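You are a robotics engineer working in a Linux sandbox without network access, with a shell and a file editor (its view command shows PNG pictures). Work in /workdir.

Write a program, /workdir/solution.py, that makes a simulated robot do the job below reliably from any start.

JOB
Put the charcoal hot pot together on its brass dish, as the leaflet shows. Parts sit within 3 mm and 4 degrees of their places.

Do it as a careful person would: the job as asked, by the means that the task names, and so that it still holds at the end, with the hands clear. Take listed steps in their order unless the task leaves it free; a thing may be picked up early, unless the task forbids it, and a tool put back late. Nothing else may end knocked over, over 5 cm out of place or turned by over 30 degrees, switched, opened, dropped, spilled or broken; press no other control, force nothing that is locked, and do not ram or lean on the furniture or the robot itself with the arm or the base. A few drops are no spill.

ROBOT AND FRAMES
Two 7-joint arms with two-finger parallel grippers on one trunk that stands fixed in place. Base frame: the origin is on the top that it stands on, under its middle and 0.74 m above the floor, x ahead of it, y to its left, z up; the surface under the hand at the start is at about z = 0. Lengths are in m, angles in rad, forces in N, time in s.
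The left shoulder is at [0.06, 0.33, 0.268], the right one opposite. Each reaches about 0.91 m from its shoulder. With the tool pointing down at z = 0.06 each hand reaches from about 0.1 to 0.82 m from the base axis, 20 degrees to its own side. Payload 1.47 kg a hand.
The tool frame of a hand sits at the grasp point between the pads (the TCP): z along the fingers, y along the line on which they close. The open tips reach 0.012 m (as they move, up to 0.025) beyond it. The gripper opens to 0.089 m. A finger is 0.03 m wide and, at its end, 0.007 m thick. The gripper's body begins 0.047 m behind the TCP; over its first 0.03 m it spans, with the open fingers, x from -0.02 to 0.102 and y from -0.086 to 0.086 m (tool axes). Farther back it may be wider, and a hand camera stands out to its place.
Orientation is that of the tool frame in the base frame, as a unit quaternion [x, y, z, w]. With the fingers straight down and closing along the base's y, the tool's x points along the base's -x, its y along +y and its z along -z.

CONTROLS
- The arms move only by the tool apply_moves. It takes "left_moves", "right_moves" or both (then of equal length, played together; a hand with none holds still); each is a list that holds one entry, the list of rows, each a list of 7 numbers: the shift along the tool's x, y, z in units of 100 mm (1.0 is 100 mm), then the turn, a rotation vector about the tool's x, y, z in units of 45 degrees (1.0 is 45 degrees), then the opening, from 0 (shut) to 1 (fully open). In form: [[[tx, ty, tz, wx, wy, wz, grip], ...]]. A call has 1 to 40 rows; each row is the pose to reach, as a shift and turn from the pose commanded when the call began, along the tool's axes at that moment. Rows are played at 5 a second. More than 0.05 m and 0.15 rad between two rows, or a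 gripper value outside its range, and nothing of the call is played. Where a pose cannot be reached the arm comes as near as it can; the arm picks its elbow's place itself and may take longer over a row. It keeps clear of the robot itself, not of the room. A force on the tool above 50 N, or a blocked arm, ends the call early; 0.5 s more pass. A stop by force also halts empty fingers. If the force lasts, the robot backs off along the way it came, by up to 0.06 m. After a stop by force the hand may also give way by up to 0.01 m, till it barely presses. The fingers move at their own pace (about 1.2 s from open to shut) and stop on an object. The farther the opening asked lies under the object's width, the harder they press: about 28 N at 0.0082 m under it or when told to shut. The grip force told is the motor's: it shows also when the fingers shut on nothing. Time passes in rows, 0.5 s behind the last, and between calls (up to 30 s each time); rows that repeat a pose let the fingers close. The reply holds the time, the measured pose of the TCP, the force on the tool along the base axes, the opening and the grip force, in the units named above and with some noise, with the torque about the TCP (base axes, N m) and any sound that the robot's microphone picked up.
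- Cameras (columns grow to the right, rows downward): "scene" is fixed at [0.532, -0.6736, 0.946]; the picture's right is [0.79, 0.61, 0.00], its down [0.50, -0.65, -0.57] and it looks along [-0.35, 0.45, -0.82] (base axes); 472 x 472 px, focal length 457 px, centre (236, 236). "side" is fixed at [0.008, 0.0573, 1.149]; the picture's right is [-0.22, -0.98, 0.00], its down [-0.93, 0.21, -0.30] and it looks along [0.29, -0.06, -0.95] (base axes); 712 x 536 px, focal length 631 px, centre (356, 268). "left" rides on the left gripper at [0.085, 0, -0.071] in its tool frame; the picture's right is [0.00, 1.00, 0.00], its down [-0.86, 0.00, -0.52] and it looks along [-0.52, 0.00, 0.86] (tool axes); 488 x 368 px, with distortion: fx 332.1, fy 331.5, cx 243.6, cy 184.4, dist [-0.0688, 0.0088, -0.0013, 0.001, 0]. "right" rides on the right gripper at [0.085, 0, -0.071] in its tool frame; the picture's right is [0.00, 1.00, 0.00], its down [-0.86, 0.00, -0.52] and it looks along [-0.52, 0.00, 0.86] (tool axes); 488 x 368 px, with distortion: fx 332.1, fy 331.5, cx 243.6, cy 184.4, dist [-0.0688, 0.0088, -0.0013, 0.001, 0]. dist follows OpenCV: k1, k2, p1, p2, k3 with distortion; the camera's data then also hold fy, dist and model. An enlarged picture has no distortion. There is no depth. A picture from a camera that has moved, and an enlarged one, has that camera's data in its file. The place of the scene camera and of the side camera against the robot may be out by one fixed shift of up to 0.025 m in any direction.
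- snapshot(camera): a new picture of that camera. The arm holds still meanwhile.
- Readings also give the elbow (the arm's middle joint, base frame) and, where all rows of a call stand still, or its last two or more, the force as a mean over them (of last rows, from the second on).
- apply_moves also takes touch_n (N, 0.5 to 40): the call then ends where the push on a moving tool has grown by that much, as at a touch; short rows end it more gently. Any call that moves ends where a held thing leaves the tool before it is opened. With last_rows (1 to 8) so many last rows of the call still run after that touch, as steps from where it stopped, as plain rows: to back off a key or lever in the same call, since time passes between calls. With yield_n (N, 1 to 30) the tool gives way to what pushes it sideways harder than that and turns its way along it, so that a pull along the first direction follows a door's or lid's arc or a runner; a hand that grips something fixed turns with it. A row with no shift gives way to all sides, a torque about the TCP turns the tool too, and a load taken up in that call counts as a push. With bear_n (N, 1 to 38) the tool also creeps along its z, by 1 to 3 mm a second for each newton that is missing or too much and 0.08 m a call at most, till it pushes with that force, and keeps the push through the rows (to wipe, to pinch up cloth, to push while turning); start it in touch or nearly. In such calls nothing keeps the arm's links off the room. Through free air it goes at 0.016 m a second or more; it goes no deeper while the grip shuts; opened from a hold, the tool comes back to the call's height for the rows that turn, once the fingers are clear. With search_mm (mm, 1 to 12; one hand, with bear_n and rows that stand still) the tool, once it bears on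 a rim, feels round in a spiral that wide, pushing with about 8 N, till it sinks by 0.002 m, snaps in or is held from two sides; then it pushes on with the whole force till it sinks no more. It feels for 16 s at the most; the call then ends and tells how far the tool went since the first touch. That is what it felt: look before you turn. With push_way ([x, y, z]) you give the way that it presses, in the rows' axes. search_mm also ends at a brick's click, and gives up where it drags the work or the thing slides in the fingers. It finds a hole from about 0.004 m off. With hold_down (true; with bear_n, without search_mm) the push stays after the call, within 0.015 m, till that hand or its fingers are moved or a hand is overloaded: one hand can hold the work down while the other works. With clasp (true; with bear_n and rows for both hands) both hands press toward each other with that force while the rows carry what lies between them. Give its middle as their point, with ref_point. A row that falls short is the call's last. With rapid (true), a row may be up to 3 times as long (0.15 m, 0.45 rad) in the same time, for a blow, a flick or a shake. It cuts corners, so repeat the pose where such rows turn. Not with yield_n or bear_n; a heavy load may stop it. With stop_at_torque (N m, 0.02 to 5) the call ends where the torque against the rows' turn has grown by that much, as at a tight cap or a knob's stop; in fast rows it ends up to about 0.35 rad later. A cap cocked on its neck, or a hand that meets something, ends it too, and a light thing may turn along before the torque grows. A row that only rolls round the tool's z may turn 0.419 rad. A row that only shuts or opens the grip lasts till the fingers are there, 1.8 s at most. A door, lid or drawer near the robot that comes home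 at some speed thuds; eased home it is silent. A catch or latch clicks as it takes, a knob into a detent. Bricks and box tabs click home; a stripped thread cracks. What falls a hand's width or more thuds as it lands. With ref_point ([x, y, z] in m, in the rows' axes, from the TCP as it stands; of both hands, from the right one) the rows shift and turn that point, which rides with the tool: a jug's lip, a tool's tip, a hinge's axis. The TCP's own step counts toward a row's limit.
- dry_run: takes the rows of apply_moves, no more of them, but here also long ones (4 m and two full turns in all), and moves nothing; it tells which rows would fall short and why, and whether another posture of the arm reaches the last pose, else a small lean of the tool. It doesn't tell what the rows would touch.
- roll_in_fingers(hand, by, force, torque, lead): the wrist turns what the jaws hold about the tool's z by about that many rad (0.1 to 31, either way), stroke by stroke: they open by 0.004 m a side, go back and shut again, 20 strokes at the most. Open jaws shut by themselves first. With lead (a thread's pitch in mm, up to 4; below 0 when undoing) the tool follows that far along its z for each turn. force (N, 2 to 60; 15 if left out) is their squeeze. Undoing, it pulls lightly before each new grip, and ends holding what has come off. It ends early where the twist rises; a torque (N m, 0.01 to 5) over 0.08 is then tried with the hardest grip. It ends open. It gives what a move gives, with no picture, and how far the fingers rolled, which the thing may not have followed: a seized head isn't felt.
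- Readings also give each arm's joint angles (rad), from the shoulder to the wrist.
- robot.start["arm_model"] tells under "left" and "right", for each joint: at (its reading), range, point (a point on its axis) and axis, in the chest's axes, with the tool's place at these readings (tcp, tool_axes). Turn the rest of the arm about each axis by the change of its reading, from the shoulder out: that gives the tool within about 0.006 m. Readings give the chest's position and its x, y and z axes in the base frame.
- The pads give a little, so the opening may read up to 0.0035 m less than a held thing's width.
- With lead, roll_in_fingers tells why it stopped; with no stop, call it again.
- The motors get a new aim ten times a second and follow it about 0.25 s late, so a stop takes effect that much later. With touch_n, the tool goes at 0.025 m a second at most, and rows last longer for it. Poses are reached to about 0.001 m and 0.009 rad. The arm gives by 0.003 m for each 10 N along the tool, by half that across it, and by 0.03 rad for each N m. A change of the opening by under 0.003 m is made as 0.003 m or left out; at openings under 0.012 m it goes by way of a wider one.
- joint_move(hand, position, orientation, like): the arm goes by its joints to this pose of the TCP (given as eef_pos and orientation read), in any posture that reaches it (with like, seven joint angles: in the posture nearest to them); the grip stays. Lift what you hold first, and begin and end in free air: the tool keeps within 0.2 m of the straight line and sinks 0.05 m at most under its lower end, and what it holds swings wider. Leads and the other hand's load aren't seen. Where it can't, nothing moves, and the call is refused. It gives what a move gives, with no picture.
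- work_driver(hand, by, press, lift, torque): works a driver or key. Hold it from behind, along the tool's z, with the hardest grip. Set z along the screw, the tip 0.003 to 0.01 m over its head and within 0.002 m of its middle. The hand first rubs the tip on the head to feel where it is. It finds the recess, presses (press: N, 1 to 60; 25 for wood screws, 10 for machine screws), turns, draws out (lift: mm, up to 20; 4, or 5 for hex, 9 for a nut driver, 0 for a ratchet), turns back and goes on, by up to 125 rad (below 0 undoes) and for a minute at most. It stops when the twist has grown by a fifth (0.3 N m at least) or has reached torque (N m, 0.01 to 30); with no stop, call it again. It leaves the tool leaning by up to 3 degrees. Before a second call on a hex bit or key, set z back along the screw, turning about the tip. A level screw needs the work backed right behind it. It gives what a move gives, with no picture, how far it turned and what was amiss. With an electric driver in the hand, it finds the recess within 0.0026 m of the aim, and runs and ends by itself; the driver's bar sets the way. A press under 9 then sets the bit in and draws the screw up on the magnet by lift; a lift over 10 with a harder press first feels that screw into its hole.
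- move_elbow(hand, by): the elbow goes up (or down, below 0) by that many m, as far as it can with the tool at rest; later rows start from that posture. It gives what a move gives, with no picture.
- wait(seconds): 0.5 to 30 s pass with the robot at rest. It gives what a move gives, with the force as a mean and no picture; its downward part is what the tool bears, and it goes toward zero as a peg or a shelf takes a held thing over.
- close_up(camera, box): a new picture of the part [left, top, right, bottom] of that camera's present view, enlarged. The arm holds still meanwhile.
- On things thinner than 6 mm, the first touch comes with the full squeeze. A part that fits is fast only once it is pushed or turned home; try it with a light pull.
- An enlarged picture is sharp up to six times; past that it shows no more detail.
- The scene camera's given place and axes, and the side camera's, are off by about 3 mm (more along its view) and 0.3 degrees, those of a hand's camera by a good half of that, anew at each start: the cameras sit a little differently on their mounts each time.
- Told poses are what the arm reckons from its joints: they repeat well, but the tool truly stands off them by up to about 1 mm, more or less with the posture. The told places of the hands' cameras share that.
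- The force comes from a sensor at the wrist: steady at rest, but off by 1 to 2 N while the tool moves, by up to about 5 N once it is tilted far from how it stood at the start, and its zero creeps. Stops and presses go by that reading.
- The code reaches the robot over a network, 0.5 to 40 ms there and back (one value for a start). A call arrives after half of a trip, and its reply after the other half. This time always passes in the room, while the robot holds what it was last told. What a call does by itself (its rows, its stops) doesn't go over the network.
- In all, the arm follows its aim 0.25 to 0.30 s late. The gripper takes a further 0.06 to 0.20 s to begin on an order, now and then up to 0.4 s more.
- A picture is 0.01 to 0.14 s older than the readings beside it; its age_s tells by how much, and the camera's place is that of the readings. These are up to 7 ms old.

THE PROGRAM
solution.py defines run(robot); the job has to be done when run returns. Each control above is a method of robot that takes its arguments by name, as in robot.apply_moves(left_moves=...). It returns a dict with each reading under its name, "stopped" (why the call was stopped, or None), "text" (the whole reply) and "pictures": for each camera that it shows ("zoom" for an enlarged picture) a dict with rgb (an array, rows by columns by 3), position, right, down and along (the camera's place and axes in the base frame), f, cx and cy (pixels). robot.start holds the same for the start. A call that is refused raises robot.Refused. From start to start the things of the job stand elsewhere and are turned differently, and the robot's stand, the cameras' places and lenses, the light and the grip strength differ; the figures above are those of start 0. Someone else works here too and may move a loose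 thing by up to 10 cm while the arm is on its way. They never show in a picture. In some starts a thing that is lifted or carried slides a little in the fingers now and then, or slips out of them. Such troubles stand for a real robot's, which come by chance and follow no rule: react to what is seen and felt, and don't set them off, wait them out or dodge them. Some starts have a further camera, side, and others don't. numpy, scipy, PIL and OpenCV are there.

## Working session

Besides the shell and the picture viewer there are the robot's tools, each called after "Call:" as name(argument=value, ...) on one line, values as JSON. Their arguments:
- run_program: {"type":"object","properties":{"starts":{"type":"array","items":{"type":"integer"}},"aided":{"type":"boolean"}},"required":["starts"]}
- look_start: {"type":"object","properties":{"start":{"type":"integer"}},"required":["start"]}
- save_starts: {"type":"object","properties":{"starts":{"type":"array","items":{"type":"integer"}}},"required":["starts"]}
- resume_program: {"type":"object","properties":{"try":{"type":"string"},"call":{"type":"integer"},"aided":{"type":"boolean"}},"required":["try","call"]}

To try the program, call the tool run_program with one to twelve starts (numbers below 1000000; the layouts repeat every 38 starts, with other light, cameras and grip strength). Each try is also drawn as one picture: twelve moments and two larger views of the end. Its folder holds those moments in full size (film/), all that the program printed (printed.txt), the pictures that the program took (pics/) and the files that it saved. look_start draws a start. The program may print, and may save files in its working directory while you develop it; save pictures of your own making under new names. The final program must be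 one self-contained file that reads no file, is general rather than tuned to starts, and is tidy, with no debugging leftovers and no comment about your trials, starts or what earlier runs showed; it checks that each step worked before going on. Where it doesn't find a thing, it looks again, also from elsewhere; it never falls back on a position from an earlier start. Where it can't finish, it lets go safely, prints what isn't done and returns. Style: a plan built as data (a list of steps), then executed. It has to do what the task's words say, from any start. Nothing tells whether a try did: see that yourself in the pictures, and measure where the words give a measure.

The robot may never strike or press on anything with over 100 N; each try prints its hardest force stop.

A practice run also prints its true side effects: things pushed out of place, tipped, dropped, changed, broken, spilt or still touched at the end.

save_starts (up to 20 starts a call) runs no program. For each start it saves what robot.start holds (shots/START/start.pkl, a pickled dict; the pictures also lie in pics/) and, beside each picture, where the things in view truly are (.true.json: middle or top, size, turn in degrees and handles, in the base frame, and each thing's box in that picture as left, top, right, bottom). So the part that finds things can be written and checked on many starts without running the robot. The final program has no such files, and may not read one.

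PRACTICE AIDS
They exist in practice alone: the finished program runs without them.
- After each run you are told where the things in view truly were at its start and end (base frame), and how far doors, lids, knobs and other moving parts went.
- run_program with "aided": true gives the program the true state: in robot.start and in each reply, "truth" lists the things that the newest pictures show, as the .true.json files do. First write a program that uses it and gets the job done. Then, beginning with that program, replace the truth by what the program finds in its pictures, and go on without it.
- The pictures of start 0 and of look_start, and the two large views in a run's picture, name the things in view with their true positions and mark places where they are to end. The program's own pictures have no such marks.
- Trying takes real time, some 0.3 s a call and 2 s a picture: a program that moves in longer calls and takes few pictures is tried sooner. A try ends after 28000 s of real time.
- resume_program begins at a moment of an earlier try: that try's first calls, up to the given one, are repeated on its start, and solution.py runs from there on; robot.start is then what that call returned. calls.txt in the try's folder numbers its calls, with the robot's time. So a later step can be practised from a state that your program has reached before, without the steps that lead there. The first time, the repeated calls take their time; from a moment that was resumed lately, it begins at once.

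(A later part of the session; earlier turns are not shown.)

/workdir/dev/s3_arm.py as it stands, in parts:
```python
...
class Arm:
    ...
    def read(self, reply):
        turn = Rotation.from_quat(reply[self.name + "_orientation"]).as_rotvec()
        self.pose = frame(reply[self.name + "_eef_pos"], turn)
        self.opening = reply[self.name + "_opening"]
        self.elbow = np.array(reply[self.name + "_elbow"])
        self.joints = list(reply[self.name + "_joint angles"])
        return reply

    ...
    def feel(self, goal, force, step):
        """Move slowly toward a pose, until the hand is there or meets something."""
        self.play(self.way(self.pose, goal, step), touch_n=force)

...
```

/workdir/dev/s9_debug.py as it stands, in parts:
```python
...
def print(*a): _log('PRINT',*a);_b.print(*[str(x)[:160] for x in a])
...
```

Call:
run_program(starts=[39,41,42,45,47,50,51,54,55,57], aided=true)

```text
start 39: the program ran to its end; ended at 966 s after 509 calls; force stops 0; side effects: none; picture: runs/022_start39/film.png
truly, at the start (base frame, m): brass dish middle [0.362, 0.119, 0.01], turned -64.0 degrees; ash pan middle [0.212, 0.341, 0.023], turned -39.0 degrees; brass fire stand middle [0.199, 0.538, 0.041], turned 82.0 degrees; iron grate middle [0.191, -0.135, 0.025], turned -162.0 degrees; charcoal briquette middle [0.357, 0.317, 0.03], turned -145.0 degrees; copper hot pot middle [0.475, 0.53, 0.07], turned -57.0 degrees; broth divider middle [0.236, -0.305, 0.033], turned 15.0 degrees; copper ring lid middle [0.47, -0.294, 0.031], turned -162.0 degrees; chimney pipe middle [0.488, 0.302, 0.036], turned 129.0 degrees; damper cap middle [0.315, -0.049, 0.027], turned 2.0 degrees; hot pot leaflet middle [0.647, 0.114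, 0.133], turned -90.0 degrees; white board middle [0.358, 0.457, 0.005], turned -89.0 degrees; cream board middle [0.339, -0.206, 0.005], turned -82.0 degrees
truly, at the end (base frame, m): brass dish middle [0.362, 0.119, 0.01], turned -64.0 degrees; ash pan middle [0.363, 0.12, 0.018], turned -69.0 degrees; brass fire stand middle [0.362, 0.119, 0.036], turned 50.0 degrees; iron grate middle [0.362, 0.12, 0.06], turned -160.0 degrees; charcoal briquette middle [0.362, 0.12, 0.071], turned 171.0 degrees; copper hot pot middle [0.361, 0.121, 0.117], turned -130.0 degrees; broth divider middle [0.347, 0.132, 0.094], turned 50.0 degrees; copper ring lid middle [0.36, 0.121, 0.141], turned 50.0 degrees; chimney pipe middle [0.361, 0.121, 0.191], turned 58.0 degrees; damper cap middle [0.361, 0.122, 0.227], turned -156.0 degrees; white board middle [0.358, 0.457, 0.005], turned -89.0 degrees; cream board middle [0.339, -0.206, 0.005], turned -82.0 degrees; bamboo tray middle [0.528, 0.8, 0.011], turned -90.0 degrees
fit the ring lid: TEST DROP ring lid at [ 0.064 -0.115  0.197]
fit the chimney pipe: TEST DROP chimney pipe at [0.082 0.115 0.15 ]
fit the damper cap: the damper cap has moved
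The hot pot is put together.
robot 966s real 1101s cpu 171s pics 140

start 41: the program crashed; ended at 589 s after 318 calls; force stops 0; side effects: none; picture: runs/022_start41/film.png
truly, at the start (base frame, m): brass dish middle [0.428, -0.203, 0.01], turned 98.0 degrees; ash pan middle [0.213, 0.085, 0.023], turned -178.0 degrees; brass fire stand middle [0.171, 0.222, 0.037], turned -100.0 degrees; iron grate middle [0.194, -0.36, 0.023], turned 165.0 degrees; charcoal briquette middle [0.336, 0.006, 0.03], turned 88.0 degrees; copper hot pot middle [0.395, 0.237, 0.07], turned 113.0 degrees; broth divider middle [0.171, -0.569, 0.026], turned 115.0 degrees; copper ring lid middle [0.471, -0.542, 0.032], turned -165.0 degrees; chimney pipe middle [0.483, 0.017, 0.036], turned 163.0 degrees; damper cap middle [0.442, -0.348, 0.027], turned 70.0 degrees; cream board middle [0.362, -0.494, 0.005], turned -91.0 degrees; hot pot leaflet middle [0.638, -0.197, 0.133], turned -90.0 degrees; white board middle [0.361, 0.156, 0.005], turned -90.0 degrees
truly, at the end (base frame, m): brass dish middle [0.428, -0.203, 0.01], turned 98.0 degrees; ash pan middle [0.428, -0.202, 0.018], turned -179.0 degrees; brass fire stand middle [0.428, -0.203, 0.036], turned 171.0 degrees; charcoal briquette middle [0.429, -0.203, 0.071], turned 111.0 degrees; copper hot pot middle [0.429, -0.202, 0.117], turned -9.0 degrees; broth divider middle [0.229, -0.501, 0.033], turned 140.0 degrees; copper ring lid middle [0.471, -0.542, 0.032], turned -165.0 degrees; chimney pipe middle [0.484, 0.018, 0.036], turned 163.0 degrees; damper cap middle [0.442, -0.348, 0.027], turned 70.0 degrees; cream board middle [0.362, -0.494, 0.005], turned -91.0 degrees; hot pot leaflet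 middle [0.638, -0.197, 0.133], turned -90.0 degrees; white board middle [0.361, 0.156, 0.005], turned -90.0 degrees
fit the copper pot: TEST DROP copper pot at [-0.01   0.118  0.102]
robot 589s real 675s cpu 100s pics 88
Traceback (most recent call last):
  File "solution.py", line 1760, in run
    try: _run(_R(robot))
         ~~~~^^^^^^^^^^^
  File "solution.py", line 1678, in run
    if not carry_out(job, step):
           ~~~~~~~~~^^^^^^^^^^^
  File "solution.py", line 1734, in carry_out
    r=_co(job,step)
  File "solution.py", line 1668, in carry_out
    step.action(job, *step.arguments)
    ~~~~~~~~~~~^^^^^^^^^^^^^^^^^^^^^^
  File "solution.py", line 1611, in build_up_to
    self.fit_part(next(part for part in PARTS if part not in self.built))
    ~~~~~~~~~~~~~^^^^^^^^^^^^^^^^^^^^^^^^^^^^^^^^^^^^^^^^^^^^^^^^^^^^^^^^
  File "solution.py", line 1696, in g
    r=f(*a,**k)
  File "solution.py", line 1579, in fit_part
    self.insert(arm, seat)
    ~~~~~~~~~~~^^^^^^^^^^^
  File "solution.py", line 1784, in _insert
    arm.read(arm.robot.apply_moves(**rows))
             ~~~~~~~~~~~~~~~~~~~~~^^^^^^^^
  File "solution.py", line 1747, in g
    r=f(**a)
Refused: row 1 steps farther than a row can; nothing moved

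start 42: the program ran to its end; ended at 971 s after 511 calls; force stops 0; side effects: none; picture: runs/022_start42/film.png
truly, at the start (base frame, m): brass dish middle [0.393, -0.195, 0.01], turned -14.0 degrees; ash pan middle [0.22, -0.016, 0.023], turned -45.0 degrees; brass fire stand middle [0.137, 0.133, 0.038], turned -113.0 degrees; iron grate middle [0.191, -0.418, 0.025], turned 87.0 degrees; charcoal briquette middle [0.341, -0.006, 0.03], turned 17.0 degrees; copper hot pot middle [0.43, 0.235, 0.07], turned 79.0 degrees; broth divider middle [0.253, -0.597, 0.033], turned -107.0 degrees; copper ring lid middle [0.478, -0.553, 0.032], turned -30.0 degrees; chimney pipe middle [0.461, 0.049, 0.036], turned -69.0 degrees; damper cap middle [0.319, -0.37, 0.027], turned -168.0 degrees; cream board middle [0.346, -0.492, 0.005], turned -92.0 degrees; hot pot leaflet middle [0.637, -0.181, 0.133], turned -87.0 degrees; white board middle [0.324, 0.148, 0.005], turned -81.0 degrees
truly, at the end (base frame, m): brass dish middle [0.393, -0.195, 0.01], turned -14.0 degrees; ash pan middle [0.393, -0.195, 0.018], turned -46.0 degrees; brass fire stand middle [0.393, -0.196, 0.036], turned -107.0 degrees; iron grate middle [0.394, -0.196, 0.06], turned 133.0 degrees; copper hot pot middle [0.394, -0.195, 0.117], turned 73.0 degrees; broth divider middle [0.411, -0.199, 0.094], turned -107.0 degrees; copper ring lid middle [0.394, -0.194, 0.141], turned -107.0 degrees; chimney pipe middle [0.394, -0.195, 0.191], turned -79.0 degrees; damper cap middle [0.393, -0.195, 0.227], turned -128.0 degrees; white board middle [0.324, 0.148, 0.005], turned -81.0 degrees; cream board middle [0.346, -0.492, 0.005], turned -92.0 degrees; bamboo tray middle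 [0.528, 0.5, 0.011], turned -90.0 degrees
fit the fire stand: TEST DROP fire stand at [-0.048  0.061  0.054]
fit the copper pot: TEST DROP copper pot at [0.011 0.132 0.093]
The hot pot is put together.
robot 970s real 1176s cpu 209s pics 146

start 45: the program ran to its end; ended at 1067 s after 547 calls; force stops 0; side effects: none; picture: runs/022_start45/film.png
truly, at the start (base frame, m): brass dish middle [0.4, -0.05, 0.01], turned 74.0 degrees; ash pan middle [0.199, 0.15, 0.022], turned 36.0 degrees; brass fire stand middle [0.222, 0.337, 0.041], turned -130.0 degrees; iron grate middle [0.273, -0.225, 0.025], turned 173.0 degrees; charcoal briquette middle [0.304, 0.108, 0.03], turned 28.0 degrees; copper hot pot middle [0.513, 0.33, 0.07], turned -150.0 degrees; broth divider middle [0.245, -0.43, 0.033], turned -169.0 degrees; copper ring lid middle [0.459, -0.481, 0.031], turned 79.0 degrees; chimney pipe middle [0.46, 0.126, 0.036], turned -176.0 degrees; damper cap middle [0.421, -0.271, 0.027], turned -86.0 degrees; white board middle [0.363, 0.24, 0.005], turned -90.0 degrees; hot pot leaflet middle [0.649, -0.115, 0.133], turned -90.0 degrees; cream board middle [0.357, -0.367, 0.005], turned -89.0 degrees; bamboo tray middle [0.528, 0.6, 0.011], turned -90.0 degrees
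truly, at the end (base frame, m): brass dish middle [0.4, -0.05, 0.01], turned 74.0 degrees; brass fire stand middle [0.401, -0.05, 0.036], turned 79.0 degrees; iron grate middle [0.4, -0.05, 0.06], turned -161.0 degrees; charcoal briquette middle [0.4, -0.051, 0.071], turned 25.0 degrees; copper hot pot middle [0.401, -0.049, 0.117], turned -101.0 degrees; broth divider middle [0.407, -0.066, 0.094], turned -161.0 degrees; copper ring lid middle [0.401, -0.047, 0.141], turned 79.0 degrees; chimney pipe middle [0.401, -0.049, 0.191], turned 166.0 degrees; damper cap middle [0.401, -0.049, 0.227], turned 2.0 degrees; cream board middle [0.357, -0.367, 0.005], turned -89.0 degrees; white board middle [0.363, 0.24, 0.005], turned -90.0 degrees; bamboo tray middle [0.528, 0.6, 0.011], turned -90.0 degrees
fit the copper pot: TEST DROP copper pot at [0.008 0.023 0.114]
fit the ring lid: TEST DROP ring lid at [ 0.02  -0.136  0.197]
fit the damper cap: the damper cap has moved
The hot pot is put together.
robot 1067s real 1259s cpu 221s pics 153

start 47: the program ran to its end; ended at 921 s after 478 calls; force stops 0; side effects: none; picture: runs/022_start47/film.png
truly, at the start (base frame, m): brass dish middle [0.362, -0.166, 0.01], turned -177.0 degrees; ash pan middle [0.142, -0.019, 0.013], turned 57.0 degrees; brass fire stand middle [0.207, 0.211, 0.041], turned 12.0 degrees; iron grate middle [0.192, -0.395, 0.024], turned -47.0 degrees; charcoal briquette middle [0.361, 0.009, 0.03], turned 0.0 degrees; copper hot pot middle [0.398, 0.244, 0.07], turned 96.0 degrees; broth divider middle [0.206, -0.586, 0.029], turned -82.0 degrees; copper ring lid middle [0.492, -0.644, 0.029], turned -176.0 degrees; chimney pipe middle [0.433, 0.007, 0.036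], turned -92.0 degrees; damper cap middle [0.366, -0.369, 0.027], turned 85.0 degrees; hot pot leaflet middle [0.649, -0.156, 0.133], turned -90.0 degrees; white board middle [0.352, 0.124, 0.005], turned -92.0 degrees; cream board middle [0.362, -0.518, 0.005], turned -88.0 degrees
truly, at the end (base frame, m): brass dish middle [0.362, -0.166, 0.01], turned -177.0 degrees; ash pan middle [0.362, -0.167, 0.018], turned 87.0 degrees; brass fire stand middle [0.362, -0.166, 0.036], turned 39.0 degrees; iron grate middle [0.362, -0.166, 0.06], turned -21.0 degrees; charcoal briquette middle [0.363, -0.166, 0.071], turned -22.0 degrees; copper hot pot middle [0.364, -0.165, 0.117], turned 39.0 degrees; broth divider middle [0.353, -0.151, 0.094], turned 39.0 degrees; copper ring lid middle [0.363, -0.164, 0.141], turned -141.0 degrees; chimney pipe middle [0.364, -0.166, 0.191], turned -114.0 degrees; damper cap middle [0.364, -0.166, 0.227], turned 125.0 degrees; cream board middle [0.362, -0.518, 0.005], turned -88.0 degrees; white board middle [0.352, 0.124, 0.005], turned -92.0 degrees; bamboo tray middle [0.528, 0.5, 0.011], turned -90.0 degrees
fit the fire stand: TEST DROP fire stand at [-0.038  0.105  0.073]
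fit the copper pot: TEST DROP copper pot at [0.009 0.097 0.113]
The hot pot is put together.
robot 921s real 1095s cpu 193s pics 137

start 50: the program ran to its end; ended at 1241 s after 662 calls; force stops 0; side effects: none; picture: runs/022_start50/film.png
truly, at the start (base frame, m): brass dish middle [0.321, -0.151, 0.01], turned 68.0 degrees; ash pan middle [0.154, 0.017, 0.013], turned 103.0 degrees; brass fire stand middle [0.2, 0.207, 0.041], turned -173.0 degrees; iron grate middle [0.194, -0.349, 0.024], turned -34.0 degrees; charcoal briquette middle [0.366, 0.059, 0.03], turned -69.0 degrees; copper hot pot middle [0.43, 0.244, 0.07], turned -17.0 degrees; broth divider middle [0.231, -0.605, 0.031], turned 78.0 degrees; copper ring lid middle [0.501, -0.572, 0.031], turned 52.0 degrees; chimney pipe middle [0.438, 0.05, 0.036], turned -87.0 degrees; damper cap middle [0.354, -0.336, 0.027], turned 147.0 degrees; hot pot leaflet middle [0.646, -0.176, 0.133], turned -89.0 degrees; cream board middle [0.363, -0.48, 0.005], turned -90.0 degrees; white board middle [0.348, 0.16, 0.005], turned -87.0 degrees
truly, at the end (base frame, m): brass dish middle [0.321, -0.151, 0.01], turned 68.0 degrees; ash pan middle [0.32, -0.151, 0.018], turned 96.0 degrees; brass fire stand middle [0.321, -0.151, 0.036], turned -143.0 degrees; iron grate middle [0.322, -0.151, 0.06], turned 67.0 degrees; charcoal briquette middle [0.322, -0.151, 0.071], turned -84.0 degrees; copper hot pot middle [0.321, -0.151, 0.117], turned -144.0 degrees; broth divider middle [0.332, -0.166, 0.094], turned -144.0 degrees; copper ring lid middle [0.322, -0.151, 0.141], turned 37.0 degrees; chimney pipe middle [0.321, -0.152, 0.191], turned -100.0 degrees; damper cap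 middle [0.321, -0.152, 0.227], turned -173.0 degrees; cream board middle [0.363, -0.48, 0.005], turned -90.0 degrees; white board middle [0.348, 0.16, 0.005], turned -87.0 degrees; bamboo tray middle [0.528, 0.5, 0.011], turned -90.0 degrees
fit the ash pan: the ash pan has moved
fit the ash pan: TEST DROP ash pan at [0.001 0.001 0.037]
fit the iron grate: the right hand was stopped in row 12 (right hand): the held thing left the tool; the commanded pose is now the measured one
fit the chimney pipe: TEST DROP chimney pipe at [0.068 0.116 0.151]
fit the chimney pipe: neither hand has a way to take the chimney pipe as it lies
The hot pot is put together.
robot 1241s real 1371s cpu 212s pics 178

start 51: the program ran to its end; ended at 939 s after 485 calls; force stops 0; side effects: none; picture: runs/022_start51/film.png
truly, at the start (base frame, m): brass dish middle [0.4, 0.234, 0.01], turned -1.0 degrees; ash pan middle [0.182, 0.385, 0.019], turned 176.0 degrees; brass fire stand middle [0.272, 0.609, 0.041], turned -176.0 degrees; iron grate middle [0.137, 0.072, 0.015], turned 135.0 degrees; charcoal briquette middle [0.304, 0.391, 0.03], turned -155.0 degrees; copper hot pot middle [0.501, 0.6, 0.07], turned 173.0 degrees; broth divider middle [0.192, -0.14, 0.031], turned -143.0 degrees; copper ring lid middle [0.42, -0.236, 0.032], turned 67.0 degrees; chimney pipe middle [0.485, 0.412, 0.036], turned 147.0 degrees; damper cap middle [0.393, 0.056, 0.027], turned -26.0 degrees; cream board middle [0.347, -0.081, 0.005], turned -89.0 degrees; white board middle [0.363, 0.54, 0.005], turned -90.0 degrees; hot pot leaflet middle [0.638, 0.23, 0.133], turned -90.0 degrees
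truly, at the end (base frame, m): brass dish middle [0.4, 0.234, 0.01], turned -1.0 degrees; ash pan middle [0.4, 0.234, 0.018], turned 115.0 degrees; brass fire stand middle [0.4, 0.234, 0.036], turned 124.0 degrees; iron grate middle [0.399, 0.234, 0.06], turned 125.0 degrees; charcoal briquette middle [0.399, 0.235, 0.071], turned -176.0 degrees; copper hot pot middle [0.399, 0.234, 0.117], turned 125.0 degrees; broth divider middle [0.385, 0.223, 0.094], turned 125.0 degrees; copper ring lid middle [0.4, 0.234, 0.141], turned 125.0 degrees; chimney pipe middle [0.4, 0.234, 0.191], turned 121.0 degrees; damper cap middle [0.4, 0.235, 0.227], turned -109.0 degrees; cream board middle [0.347, -0.081, 0.005], turned -89.0 degrees; white board middle [0.363, 0.54, 0.005], turned -90.0 degrees; bamboo tray middle [0.528, 0.9, 0.011], turned -90.0 degrees
fit the copper pot: TEST DROP copper pot at [0.03  0.115 0.103]
fit the ring lid: TEST DROP ring lid at [ 0.001 -0.042  0.199]
The hot pot is put together.
robot 939s real 1116s cpu 205s pics 136

start 54: the program ran to its end; ended at 938 s after 494 calls; force stops 0; side effects: none; picture: runs/022_start54/film.png
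truly, at the start (base frame, m): brass dish middle [0.337, -0.084, 0.01], turned -170.0 degrees; ash pan middle [0.16, 0.167, 0.013], turned -119.0 degrees; brass fire stand middle [0.229, 0.315, 0.041], turned 50.0 degrees; iron grate middle [0.231, -0.365, 0.025], turned 80.0 degrees; charcoal briquette middle [0.34, 0.134, 0.03], turned -91.0 degrees; copper hot pot middle [0.434, 0.331, 0.07], turned -113.0 degrees; broth divider middle [0.217, -0.524, 0.029], turned -95.0 degrees; copper ring lid middle [0.511, -0.474, 0.032], turned -61.0 degrees; chimney pipe middle [0.44, 0.138, 0.036], turned -91.0 degrees; damper cap middle [0.483, -0.27, 0.027], turned 33.0 degrees; white board middle [0.357, 0.254, 0.005], turned -91.0 degrees; hot pot leaflet middle [0.637, -0.028, 0.133], turned -89.0 degrees; cream board middle [0.36, -0.41, 0.005], turned -89.0 degrees
truly, at the end (base frame, m): brass dish middle [0.337, -0.084, 0.01], turned -170.0 degrees; ash pan middle [0.337, -0.084, 0.018], turned -119.0 degrees; brass fire stand middle [0.337, -0.084, 0.036], turned -71.0 degrees; iron grate middle [0.337, -0.084, 0.06], turned 138.0 degrees; charcoal briquette middle [0.337, -0.084, 0.071], turned 48.0 degrees; copper hot pot middle [0.337, -0.085, 0.117], turned -72.0 degrees; broth divider middle [0.324, -0.072, 0.094], turned 48.0 degrees; copper ring lid middle [0.337, -0.085, 0.141], turned -72.0 degrees; chimney pipe middle [0.337, -0.085, 0.191], turned -95.0 degrees; damper cap middle [0.337, -0.085, 0.227], turned 47.0 degrees; white board middle [0.357, 0.254, 0.005], turned -91.0 degrees; cream board middle [0.36, -0.41, 0.005], turned -89.0 degrees; bamboo tray middle [0.528, 0.6, 0.011], turned -90.0 degrees
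fit the charcoal briquette: TEST DROP charcoal briquette at [0.002 0.072 0.089]
fit the copper pot: TEST DROP copper pot at [0.029 0.115 0.102]
The hot pot is put together.
robot 938s real 1116s cpu 189s pics 138

start 55: the program ran to its end; ended at 1063 s after 570 calls; force stops 0; side effects: none; picture: runs/022_start55/film.png
truly, at the start (base frame, m): brass dish middle [0.343, -0.062, 0.01], turned -79.0 degrees; ash pan middle [0.125, 0.15, 0.019], turned -64.0 degrees; brass fire stand middle [0.22, 0.36, 0.041], turned 81.0 degrees; iron grate middle [0.281, -0.242, 0.025], turned 168.0 degrees; charcoal briquette middle [0.322, 0.107, 0.03], turned 94.0 degrees; copper hot pot middle [0.496, 0.277, 0.07], turned -172.0 degrees; broth divider middle [0.203, -0.455, 0.029], turned -57.0 degrees; copper ring lid middle [0.507, -0.443, 0.032], turned -134.0 degrees; chimney pipe middle [0.397, 0.129, 0.036], turned -101.0 degrees; damper cap middle [0.415, -0.267, 0.027], turned -21.0 degrees; hot pot leaflet middle [0.64, -0.059, 0.133], turned -90.0 degrees; white board middle [0.335, 0.257, 0.005], turned -101.0 degrees; cream board middle [0.363, -0.38, 0.005], turned -90.0 degrees
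truly, at the end (base frame, m): brass dish middle [0.343, -0.062, 0.01], turned -79.0 degrees; ash pan middle [0.343, -0.062, 0.018], turned -65.0 degrees; brass fire stand middle [0.342, -0.063, 0.036], turned -69.0 degrees; iron grate middle [0.343, -0.062, 0.06], turned 171.0 degrees; charcoal briquette middle [0.342, -0.062, 0.071], turned 171.0 degrees; copper hot pot middle [0.342, -0.064, 0.117], turned -69.0 degrees; broth divider middle [0.328, -0.054, 0.094], turned 51.0 degrees; copper ring lid middle [0.341, -0.065, 0.141], turned -69.0 degrees; chimney pipe middle [0.342, -0.064, 0.191], turned -112.0 degrees; damper cap middle [0.343, -0.064, 0.227], turned -7.0 degrees; cream board middle [0.363, -0.38, 0.005], turned -90.0 degrees; white board middle [0.335, 0.257, 0.005], turned -101.0 degrees; bamboo tray middle [0.528, 0.6, 0.011], turned -90.0 degrees
fit the iron grate: the right hand was stopped in row 4 (right hand): the held thing left the tool; the commanded pose is now the measured one
fit the charcoal briquette: TEST DROP charcoal briquette at [-0.007  0.06   0.097]
fit the broth divider: the right hand was stopped in row 4 (right hand): the held thing left the tool; the commanded pose is now the measured one
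fit the broth divider: TEST DROP broth divider at [-0.034 -0.115  0.146]
The hot pot is put together.
robot 1063s real 1213s cpu 190s pics 148

start 57: the program ran to its end; ended at 1355 s after 706 calls; force stops 0; side effects: none; picture: runs/022_start57/film.png
truly, at the start (base frame, m): brass dish middle [0.358, -0.082, 0.01], turned 28.0 degrees; ash pan middle [0.223, 0.135, 0.023], turned -120.0 degrees; brass fire stand middle [0.211, 0.318, 0.041], turned 51.0 degrees; iron grate middle [0.187, -0.283, 0.025], turned 90.0 degrees; charcoal briquette middle [0.316, 0.104, 0.03], turned -40.0 degrees; copper hot pot middle [0.509, 0.282, 0.07], turned -179.0 degrees; broth divider middle [0.218, -0.45, 0.031], turned -64.0 degrees; copper ring lid middle [0.489, -0.467, 0.031], turned 20.0 degrees; chimney pipe middle [0.448, 0.083, 0.036], turned -91.0 degrees; damper cap middle [0.348, -0.26, 0.027], turned 101.0 degrees; white board middle [0.363, 0.24, 0.005], turned -90.0 degrees; hot pot leaflet middle [0.644, -0.042, 0.133], turned -88.0 degrees; cream board middle [0.344, -0.379, 0.005], turned -89.0 degrees
truly, at the end (base frame, m): brass dish middle [0.358, -0.082, 0.01], turned 28.0 degrees; ash pan middle [0.359, -0.082, 0.018], turned -69.0 degrees; brass fire stand middle [0.358, -0.082, 0.036], turned 19.0 degrees; iron grate middle [0.359, -0.082, 0.06], turned 109.0 degrees; charcoal briquette middle [0.358, -0.083, 0.071], turned -41.0 degrees; copper hot pot middle [0.358, -0.082, 0.117], turned -162.0 degrees; broth divider middle [0.353, -0.064, 0.094], turned 18.0 degrees; copper ring lid middle [0.423, -0.28, 0.032], turned -148.0 degrees; chimney pipe middle [0.448, 0.083, 0.036], turned -91.0 degrees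; damper cap middle [0.348, -0.26, 0.027], turned 102.0 degrees; white board middle [0.363, 0.24, 0.005], turned -90.0 degrees; cream board middle [0.344, -0.379, 0.005], turned -89.0 degrees; bamboo tray middle [0.528, 0.6, 0.011], turned -90.0 degrees
fit the ash pan: TEST DROP ash pan at [-0.073  0.118  0.074]
fit the fire stand: the fire stand is not over its seat
fit the ring lid: TEST DROP ring lid at [ 0.001 -0.049  0.2  ]
fit the ring lid: neither hand has a way to take the ring lid as it lies
fit the ring lid: neither hand has a way to take the ring lid as it lies
fit the ring lid: neither hand has a way to take the ring lid as it lies
fit the ring lid: neither hand has a way to take the ring lid as it lies
fit the ring lid: neither hand has a way to take the ring lid as it lies
fit the ring lid: neither hand has a way to take the ring lid as it lies
fit the ring lid: neither hand has a way to take the ring lid as it lies
Not done: fit the ring lid; fit the chimney pipe; fit the damper cap; take the hands clear
robot 1355s real 1431s cpu 242s pics 179
```

```bash
cd /workdir/runs/022_start57; grep -n -A32 "STEP fit the fire stand" log.txt | cut -c1-170; grep -A400 "TEST DROP ring" log.txt | grep -E "located|grasp|PRINT|feel|spot" | cut -c1-170 | head -40
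```

```text
81: 282.3 c147 STEP fit the fire stand
82- 282.3 c148    fit#32 brass dish ['l39'] q 0.73 (0.73/0.96) n 536 moved [ 0.1 -0.4 -0.2] [ 0.  0. -0.] 0.3s
83- 294.6 c156    fit#33 fire stand ['l40', 'l41'] q 0.72 (0.72/0.70) n 959 moved [0.8 0.5 0.6] [ 0.1 -0.1  0. ] 1.2s
84- 294.6 c156    fit#34 fire stand ['l40', 'l41'] q 0.60 (0.60/0.71) n 921 moved [-0.  0. -0.] [0. 0. 0.] 1.1s
85- 294.6 c156  located fire stand [211.1 318.   10.4] tilt 0.0 yaw 0.0 [211.1 318.   41.4]
86- 294.6 c157  grasp left pitch 15 [ 0.15  0.24  0.08 -0.06 -0.05  0.26] [ 0.51 -0.85  0.08 -0.02  0.2   0.17] tilt 0
87- 299.6 c158   grip left 0.026 0.0257
88- 302.4 c160    fit#35 fire stand ['l42'] q 0.78 (0.78/0.76) n 459 moved [-0.2  0.5 -0.3] [0. 0. 0.] 0.5s
89- 305.6 c161   feel None left [-0.2  0.   0.3] F [-0.3, 0.1, 0.3] None
90- 307.4 c162   grip left 0 0.0065
91- 308.7 c164    fit#36 fire stand ['l43'] q 0.72 (0.72/0.81) n 321 moved [0.8 0.9 0.6] [-0.5 -0.  -0. ] 0.7s
92- 316.7 c168    fit#37 fire stand ['r44'] q 0.45 (0.45/0.91) n 364 moved [ -2.8   5.8 -10.2] [ 2.   1.3 -0. ] 1.0s
93- 316.7 c168    fit#38 fire stand ['l45'] q 0.32 (0.32/0.84) n 347 moved [-1.   2.  -7.6] [ 0.4 -0.2 -0. ] 1.0s
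94- 316.7 c168   relate fire stand None
95- 316.7 c168 PRINT fit the fire stand: the fire stand is not over its seat
96- 319.9 c169   grip left 0 0.006
97- 329.5 c172   feel None left [ -0.1  -0.2 -27.2] F [0.0, -0.3, -2.5] stopped in row 9 (left hand): the force on the tool changed 
98- 331.0 c173   grip left 0.014 0.0139
99- 333.8 c174   feel None left [ 0.5 -0.3 -0.2] F [-0.1, 0.2, -0.5] None
100- 339.6 c176   park left [ 0.04 -0.65 -0.1   2.39 -0.05  1.1  -0.03]
101- 345.7 c178   park right [-0.16 -0.48 -0.33  2.24 -0.02  1.09 -0.46]
102- 351.9 c182    fit#39 brass dish ['l46'] q 0.73 (0.73/0.94) n 541 moved [ 0.3  0.2 -0.4] [0. 0. 0.] 0.4s
103- 367.5 c192    fit#40 fire stand ['l47', 'l48'] q 0.72 (0.72/0.69) n 960 moved [  0.6   0.  -12.2] [ 0.  -0.1  0. ] 1.8s
104- 367.5 c192    fit#41 fire stand ['l47', 'l48'] q 0.60 (0.60/0.70) n 929 moved [-0.  -0.  -0.1] [ 0. -0.  0.] 1.8s
105- 367.5 c192  located fire stand [211.3 318.6  10.2] tilt 0.1 yaw -0.3 [211.3 318.7  41.2]
106- 377.1 c197    fit#42 ash pan ['l49'] q 0.79 (0.79/0.75) n 158 moved [ 1.   0.6 -0.1] [0.1 0.  0. ] 0.3s
107- 377.1 c197    fit#43 brass dish ['l49'] q 0.74 (0.74/0.96) n 529 moved [-0.2  0.1 -0.5] [ 0. -0.  0.] 0.3s
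108- 377.1 c197    fit#44 ash pan ['r50'] q 0.81 (0.81/0.73) n 159 moved [ 0.8 -0.2  0.4] [0.  0.1 0. ] 0.4s
109- 377.1 c197    fit#45 brass dish ['r50'] q 0.73 (0.73/0.94) n 527 moved [-0.4  0.3 -0.1] [-0.  0. -0.] 0.5s
110- 377.1 c197   relate ash pan [1.  0.2 0. ] tilt 0.1 yaw -0.0
111- 377.1 c198  grasp left pitch 15 [ 0.18  0.15  0.08 -0.68  0.13  0.23] [ 0.52 -0.85  0.08 -0.19  0.23  0.13] tilt 0
112- 381.4 c199   grip left 0.026 0.0259
113- 388.3 c202    fit#46 fire stand ['l51'] q 0.78 (0.78/0.65) n 456 moved [0.1 0.2 0. ] [ 0.  0. -0.] 0.5s
 740.0 c398 PRINT fit the ring lid: TEST DROP ring lid at [ 0.001 -0.049  0.2  ]
 745.8 c401   feel None left [-0.5  0.8 -0. ] F [-0.2, 0.0, -0.3] None
 794.8 c429  located ring lid [ 423.7 -280.4   53.7] tilt 177.9 yaw 130.5 [ 423.5 -279.7   32.5]
 808.3 c434  grasp right none
 817.9 c436  grasp right none
 817.9 c436  grasp left none
 824.1 c438  grasp left none
 836.4 c447  spot [ 0.289 -0.427  0.   ]
 842.5 c453  located ring lid [ 423.6 -280.3   53.6] tilt 177.9 yaw 132.5 [ 423.4 -279.6   32.3]
 842.5 c453  grasp right none
 853.5 c455  grasp right none
 859.7 c458  grasp left none
 865.8 c460  grasp left none
 865.8 c460 PRINT fit the ring lid: neither hand has a way to take the ring lid as it lies
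 879.0 c470  located ring lid [ 423.6 -280.1   53.2] tilt 177.8 yaw 144.6 [ 423.3 -279.3   32. ]
 889.4 c475  grasp right none
 899.2 c477  grasp right none
 899.2 c477  grasp left none
 905.4 c479  grasp left none
 917.7 c488  spot [ 0.288 -0.426  0.   ]
 923.9 c494  located ring lid [ 423.5 -280.2   53.5] tilt 178.0 yaw 132.2 [ 423.3 -279.5   32.3]
 923.9 c494  grasp right none
 934.6 c496  grasp right none
 940.8 c499  grasp left none
 947.0 c501  grasp left none
 947.0 c501 PRINT fit the ring lid: neither hand has a way to take the ring lid as it lies
 960.4 c511  located ring lid [ 423.6 -280.1   53.2] tilt 177.8 yaw 147.8 [ 423.2 -279.4   32. ]
 970.7 c516  grasp right none
 980.2 c518  grasp right none
 980.2 c518  grasp left none
 986.3 c520  grasp left none
 998.6 c529  spot [ 0.289 -0.426  0.   ]
1005.0 c535  located ring lid [ 423.6 -280.3   53.4] tilt 177.9 yaw 123.3 [ 423.3 -279.6   32.2]
1005.0 c535  grasp right none
1015.5 c537  grasp right none
1021.7 c540  grasp left none
1027.8 c542  grasp left none
1027.8 c542 PRINT fit the ring lid: neither hand has a way to take the ring lid as it lies
1041.1 c552  located ring lid [ 423.6 -280.3   53.3] tilt 178.0 yaw 129.8 [ 423.3 -279.6   32. ]
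1050.9 c557  grasp right none
```

View /workdir/runs/022_start57/film.png

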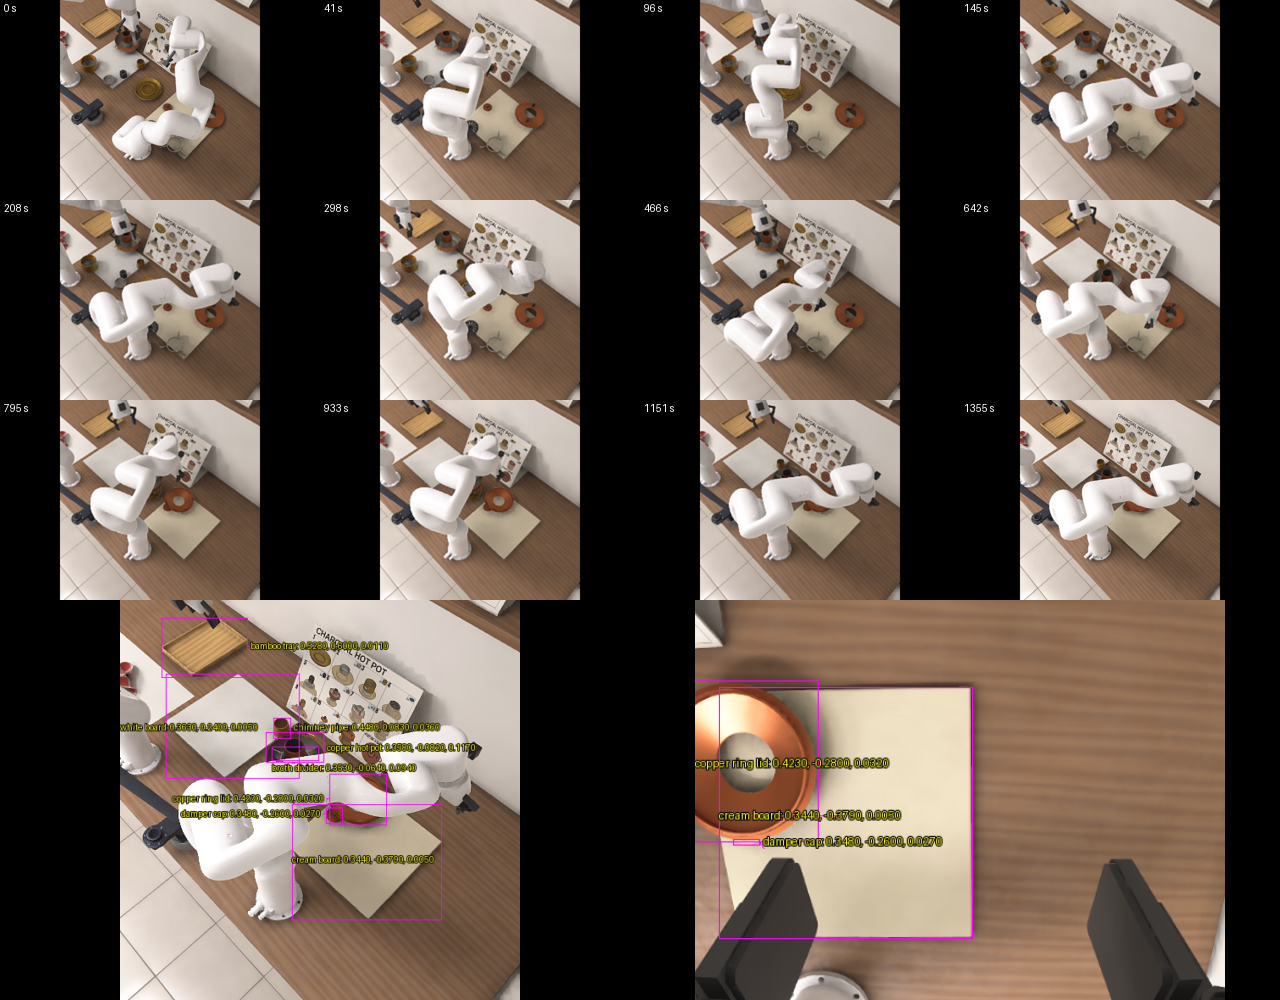

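```bash
cd /workdir/runs; for r in 022_start55 022_start45; do awk '/STEP fit the copper pot/,/STEP fit the broth/' $r/log.txt | tail -42 | grep -E "relate|feel|grasp|TRUE|grip" | cut -c1-330; awk '/STEP fit the ring lid/,/STEP fit the chimney/' $r/log.txt | tail -42 | grep -E "relate|feel|grasp|TRUE|grip" | cut -c1-330; done
```

```text
 591.1 c330  grasp left pitch 0 [ 0.44 -0.12  0.13 -1.32 -0.   -0.  ] [ 0.48 -0.95  0.17  1.32 -0.   -0.  ] tilt 0
 597.4 c331   grip left 0.086 0.0861
 605.2 c334   feel None left [ 0.1 -0.1  0.1] F [-0.2, -0.6, -0.3] None
 607.0 c335   grip left 0 0.062
 616.8 c341   relate copper pot [-0.4  1.5 46.5] tilt 0.3 yaw -179.4
 622.6 c343   feel None left [ 0.4  0.2 -0.3] F [-0.3, -0.3, -5.2] None
 622.6 c345   relate copper pot [-0.4 -1.1 20.2] tilt 0.4 yaw -179.9
 629.1 c347   feel None left [ 0.5  0.2 -0.2] F [-0.2, -0.5, -5.1] None
 630.5 c348   grip left 0.069 0.0686
 633.2 c349   feel None left [-0.3 -0.2 -0. ] F [-0.5, -0.4, -0.6] None
 640.1 c355   relate copper pot [ 1.4 -0.4 -0.1] tilt 0.1 yaw 179.9
 640.1 c355  TRUE dish[0, 0, 10]y-79t0 pan[0, 0, 18]y-65t0 stand[-1, -1, 36]y-69t0 grate[0, 0, 60]y171t0 briquette[-1, 0, 71]y171t180 pot[0, -2, 117]y-69t0
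 884.2 c477  grasp right pitch 0 [ 0.49 -0.14  0.06 -0.62 -0.   -0.  ] [ 0.41  0.89  0.17 -0.52 -0.   -0.  ] tilt 0
 890.6 c478   grip right 0.032 0.0323
 897.4 c481   feel None left [-0.6 -0.1  0.4] F [1.0, 0.2, 0.6] None
 899.2 c482   grip right 0 0.0172
 908.9 c488   relate ring lid [ 0.2  0.7 69.1] tilt 0.3 yaw -179.4
 916.3 c490   feel None left [ 0.4 -0.4 -0.6] F [0.7, 0.1, -1.0] None
 916.3 c492   relate ring lid [-0.4  0.  16.6] tilt 0.0 yaw -179.9
 923.0 c494   feel None left [ 0.2  0.1 -0.1] F [0.8, 0.2, -1.1] None
 924.4 c495   grip right 0.0242 0.0244
 927.1 c496   feel None left [-0.   0.1 -0.8] F [0.9, 0.2, 0.4] None
 936.9 c503   relate ring lid [ 0.2 -1.   0.1] tilt 0.1 yaw 179.4
 936.9 c503  TRUE dish[0, 0, 10]y-79t0 pan[0, 0, 18]y-65t0 stand[-1, -1, 36]y-69t0 grate[0, 0, 60]y171t0 briquette[-1, 0, 71]y171t180 pot[-1, -2, 117]y-69t0 divider[-15, 8, 94]y51t0 lid[-2, -3, 141]y-69t0
 604.6 c308  grasp left pitch 0 [ 0.44 -0.61  0.16  0.14 -0.43  0.07] [ 0.51 -0.84  0.17  0.65 -0.    0.  ] tilt 0
 610.7 c309   grip left 0.086 0.0859
 617.1 c312   feel None left [0.2 0.4 0.2] F [0.0, -0.1, 0.4] None
 618.9 c313   grip left 0 0.062
 625.4 c318   relate copper pot [-1.5  2.4 47.5] tilt 0.6 yaw -0.4
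 629.5 c321   relate copper pot [ 1.1 -0.2 47.8] tilt 0.1 yaw 0.1
 635.2 c323   feel None left [-0.2 -0.  -0.1] F [0.3, -0.4, -4.8] None
 635.2 c325   relate copper pot [-0.2 -0.6 20.2] tilt 0.2 yaw 0.2
 641.9 c327   feel None left [-0.3  0.1 -0.4] F [0.3, -0.3, -4.0] None
 643.3 c328   grip left 0.069 0.0688
 646.1 c329   feel None left [ 0.3 -0.6  0.3] F [0.4, 0.0, -0.1] None
 654.0 c335   relate copper pot [ 0.4 -0.2 -0.1] tilt 0.1 yaw 0.1
 654.0 c335  TRUE dish[0, 0, 10]y74t0 pan[0, -1, 18]y68t0 stand[1, 0, 36]y79t0 grate[0, 0, 60]y-161t0 briquette[0, -1, 71]y25t0 pot[1, 1, 117]y-101t0
 763.7 c390   grip right 0 0.0
 765.0 c391   grip right 0.014 0.0139
 767.8 c392   feel None left [-0.4  0.4 -0.4] F [-0.3, -0.2, -0.1] None
 824.5 c419  grasp right pitch 0 [ 0.39  0.28  0.1  -1.09  0.77  0.5 ] [ 0.4   0.6   0.17 -0.78 -0.    0.  ] tilt 0
 831.3 c420   grip right 0.032 0.0319
 841.1 c424   feel None left [ 0.2  0.1 -0.2] F [-0.4, -0.5, 0.3] None
 842.9 c425   grip right 0 0.017
 851.9 c431   relate ring lid [ 0.2 -0.5 69.2] tilt 0.4 yaw -1.2
 859.6 c433   feel None left [ 0.1 -0.2  0.3] F [-0.1, 0.2, -1.7] None
 859.6 c435   relate ring lid [-0.4 -0.2 15.7] tilt 0.3 yaw 0.0
 867.1 c437   feel None left [ 0.1 -1.2  0.8] F [-0.1, 0.1, -1.8] None
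 868.7 c438   grip right 0.024 0.0245
 871.5 c439   feel None left [-0.1 -0.1 -0.2] F [0.0, 0.0, -0.1] None
 879.2 c445   relate ring lid [1.5 0.3 0.1] tilt 0.1 yaw 0.1
 879.2 c445  TRUE dish[0, 0, 10]y74t0 pan[0, -1, 18]y68t0 stand[1, 0, 36]y79t0 grate[0, 0, 60]y-161t0 briquette[0, -1, 71]y25t0 pot[1, 1, 117]y-101t0 divider[7, -16, 94]y-161t0 lid[1, 3, 141]y79t0
```

```bash
cd /workdir/dev && cat > acc.py <<'E'
import re,glob,sys,numpy as np,collections
rel=collections.defaultdict(list);tru=collections.defaultdict(list);left=collections.defaultdict(list)
for pat in sys.argv[1:]:
  for f in sorted(glob.glob(f'/workdir/runs/{pat}*/log.txt')):
    L=open(f).read().split('\n');last=None;feel=[];T=None
    for l in L:
        if ' relate ' in l and '[' in l:
            n=l.split('relate ')[1].split(' [')[0];last=last or {};last[n]=np.array(re.search(r'\[(.*?)\]',l).group(1).split(),float)
        if ' feel ' in l: feel.append(np.array(re.search(r'\[(.*?)\]',l).group(1).split(),float))
        if ' DONE ' in l:
            n=l.split('DONE ')[1].split(' site')[0];rel[n].append(np.hypot(*last[n][:2]));left[n].append(np.hypot(*feel[-2][:2]) if len(feel)>1 else 0)
        if ' TRUE ' in l: T=l
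    for n,v in re.findall(r'(\w+)\[(.*?)\]',T or ''):
        v=np.array(v.split(','),float);tru[n].append(np.hypot(*v[:2]))
for n in rel:
    r=np.array(rel[n]);t=np.array(tru[n.split()[-1]] or [0]);f=np.array(left[n])
    print(f"{n:20s} n{len(r)} vs base rms {np.sqrt((r**2).mean()):.2f} top {np.sort(r)[-3:].round(1)} | arm miss rms {np.sqrt((f**2).mean()):.2f} | vs dish rms {np.sqrt((t**2).mean()):.2f} top {np.sort(t)[-4:].round(1)}")
E
python acc.py 019 020; echo; python acc.py 022
```

```text
ash pan              n18 vs base rms 0.51 top [0.7 0.8 1. ] | arm miss rms 0.49 | vs dish rms 0.88 top [1.4 1.4 1.4 1.4]
fire stand           n18 vs base rms 0.72 top [1.1 1.1 1.2] | arm miss rms 0.61 | vs dish rms 1.05 top [1.  1.  2.  2.2]
iron grate           n18 vs base rms 0.64 top [0.7 1.  1.4] | arm miss rms 0.58 | vs dish rms 1.08 top [1.  1.4 1.4 2.2]
charcoal briquette   n18 vs base rms 0.74 top [1.2 1.4 1.4] | arm miss rms 0.56 | vs dish rms 1.20 top [1.4 1.4 2.  2. ]
copper pot           n18 vs base rms 1.06 top [1.4 1.4 1.6] | arm miss rms 0.57 | vs dish rms 1.58 top [2.  2.  2.8 3.2]
broth divider        n18 vs base rms 0.84 top [1.3 1.4 1.7] | arm miss rms 0.52 | vs dish rms 18.82 top [20.1 20.1 21.1 22. ]
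ring lid             n19 vs base rms 1.06 top [1.9 2.  2. ] | arm miss rms 0.54 | vs dish rms 1.63 top [2.  2.2 2.2 3.2]
chimney pipe         n15 vs base rms 1.13 top [1.6 1.8 1.9] | arm miss rms 0.43 | vs dish rms 1.63 top [2.  2.2 2.2 2.8]
damper cap           n15 vs base rms 0.60 top [0.7 1.  1.1] | arm miss rms 0.52 | vs dish rms 2.02 top [2.2 2.2 3.2 3.6]

ash pan              n10 vs base rms 0.69 top [0.7 0.9 1. ] | arm miss rms 0.57 | vs dish rms 0.84 top [1.  1.  1.  1.4]
fire stand           n10 vs base rms 0.57 top [0.7 0.8 0.8] | arm miss rms 0.57 | vs dish rms 0.63 top [0.  1.  1.  1.4]
iron grate           n10 vs base rms 0.61 top [0.7 0.8 1.2] | arm miss rms 0.56 | vs dish rms 0.84 top [1.  1.  1.  1.4]
charcoal briquette   n10 vs base rms 0.77 top [0.9 1.  1.1] | arm miss rms 1.05 | vs dish rms 1.05 top [1.  1.  1.4 1.4]
copper pot           n10 vs base rms 0.82 top [1.2 1.3 1.5] | arm miss rms 0.35 | vs dish rms 1.48 top [1.4 2.2 2.2 2.2]
broth divider        n9 vs base rms 0.83 top [1.  1.2 1.5] | arm miss rms 0.42 | vs dish rms 18.22 top [18.6 18.6 18.7 19.8]
ring lid             n8 vs base rms 0.97 top [1.  1.5 1.5] | arm miss rms 0.69 | vs dish rms 2.24 top [2.2 2.8 3.2 3.6]
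chimney pipe         n8 vs base rms 1.08 top [1.4 1.7 1.7] | arm miss rms 0.58 | vs dish rms 1.54 top [1.4 2.  2.2 2.2]
damper cap           n8 vs base rms 0.72 top [0.6 1.  1.2] | arm miss rms 0.52 | vs dish rms 1.70 top [1.4 2.  2.  3.2]
```

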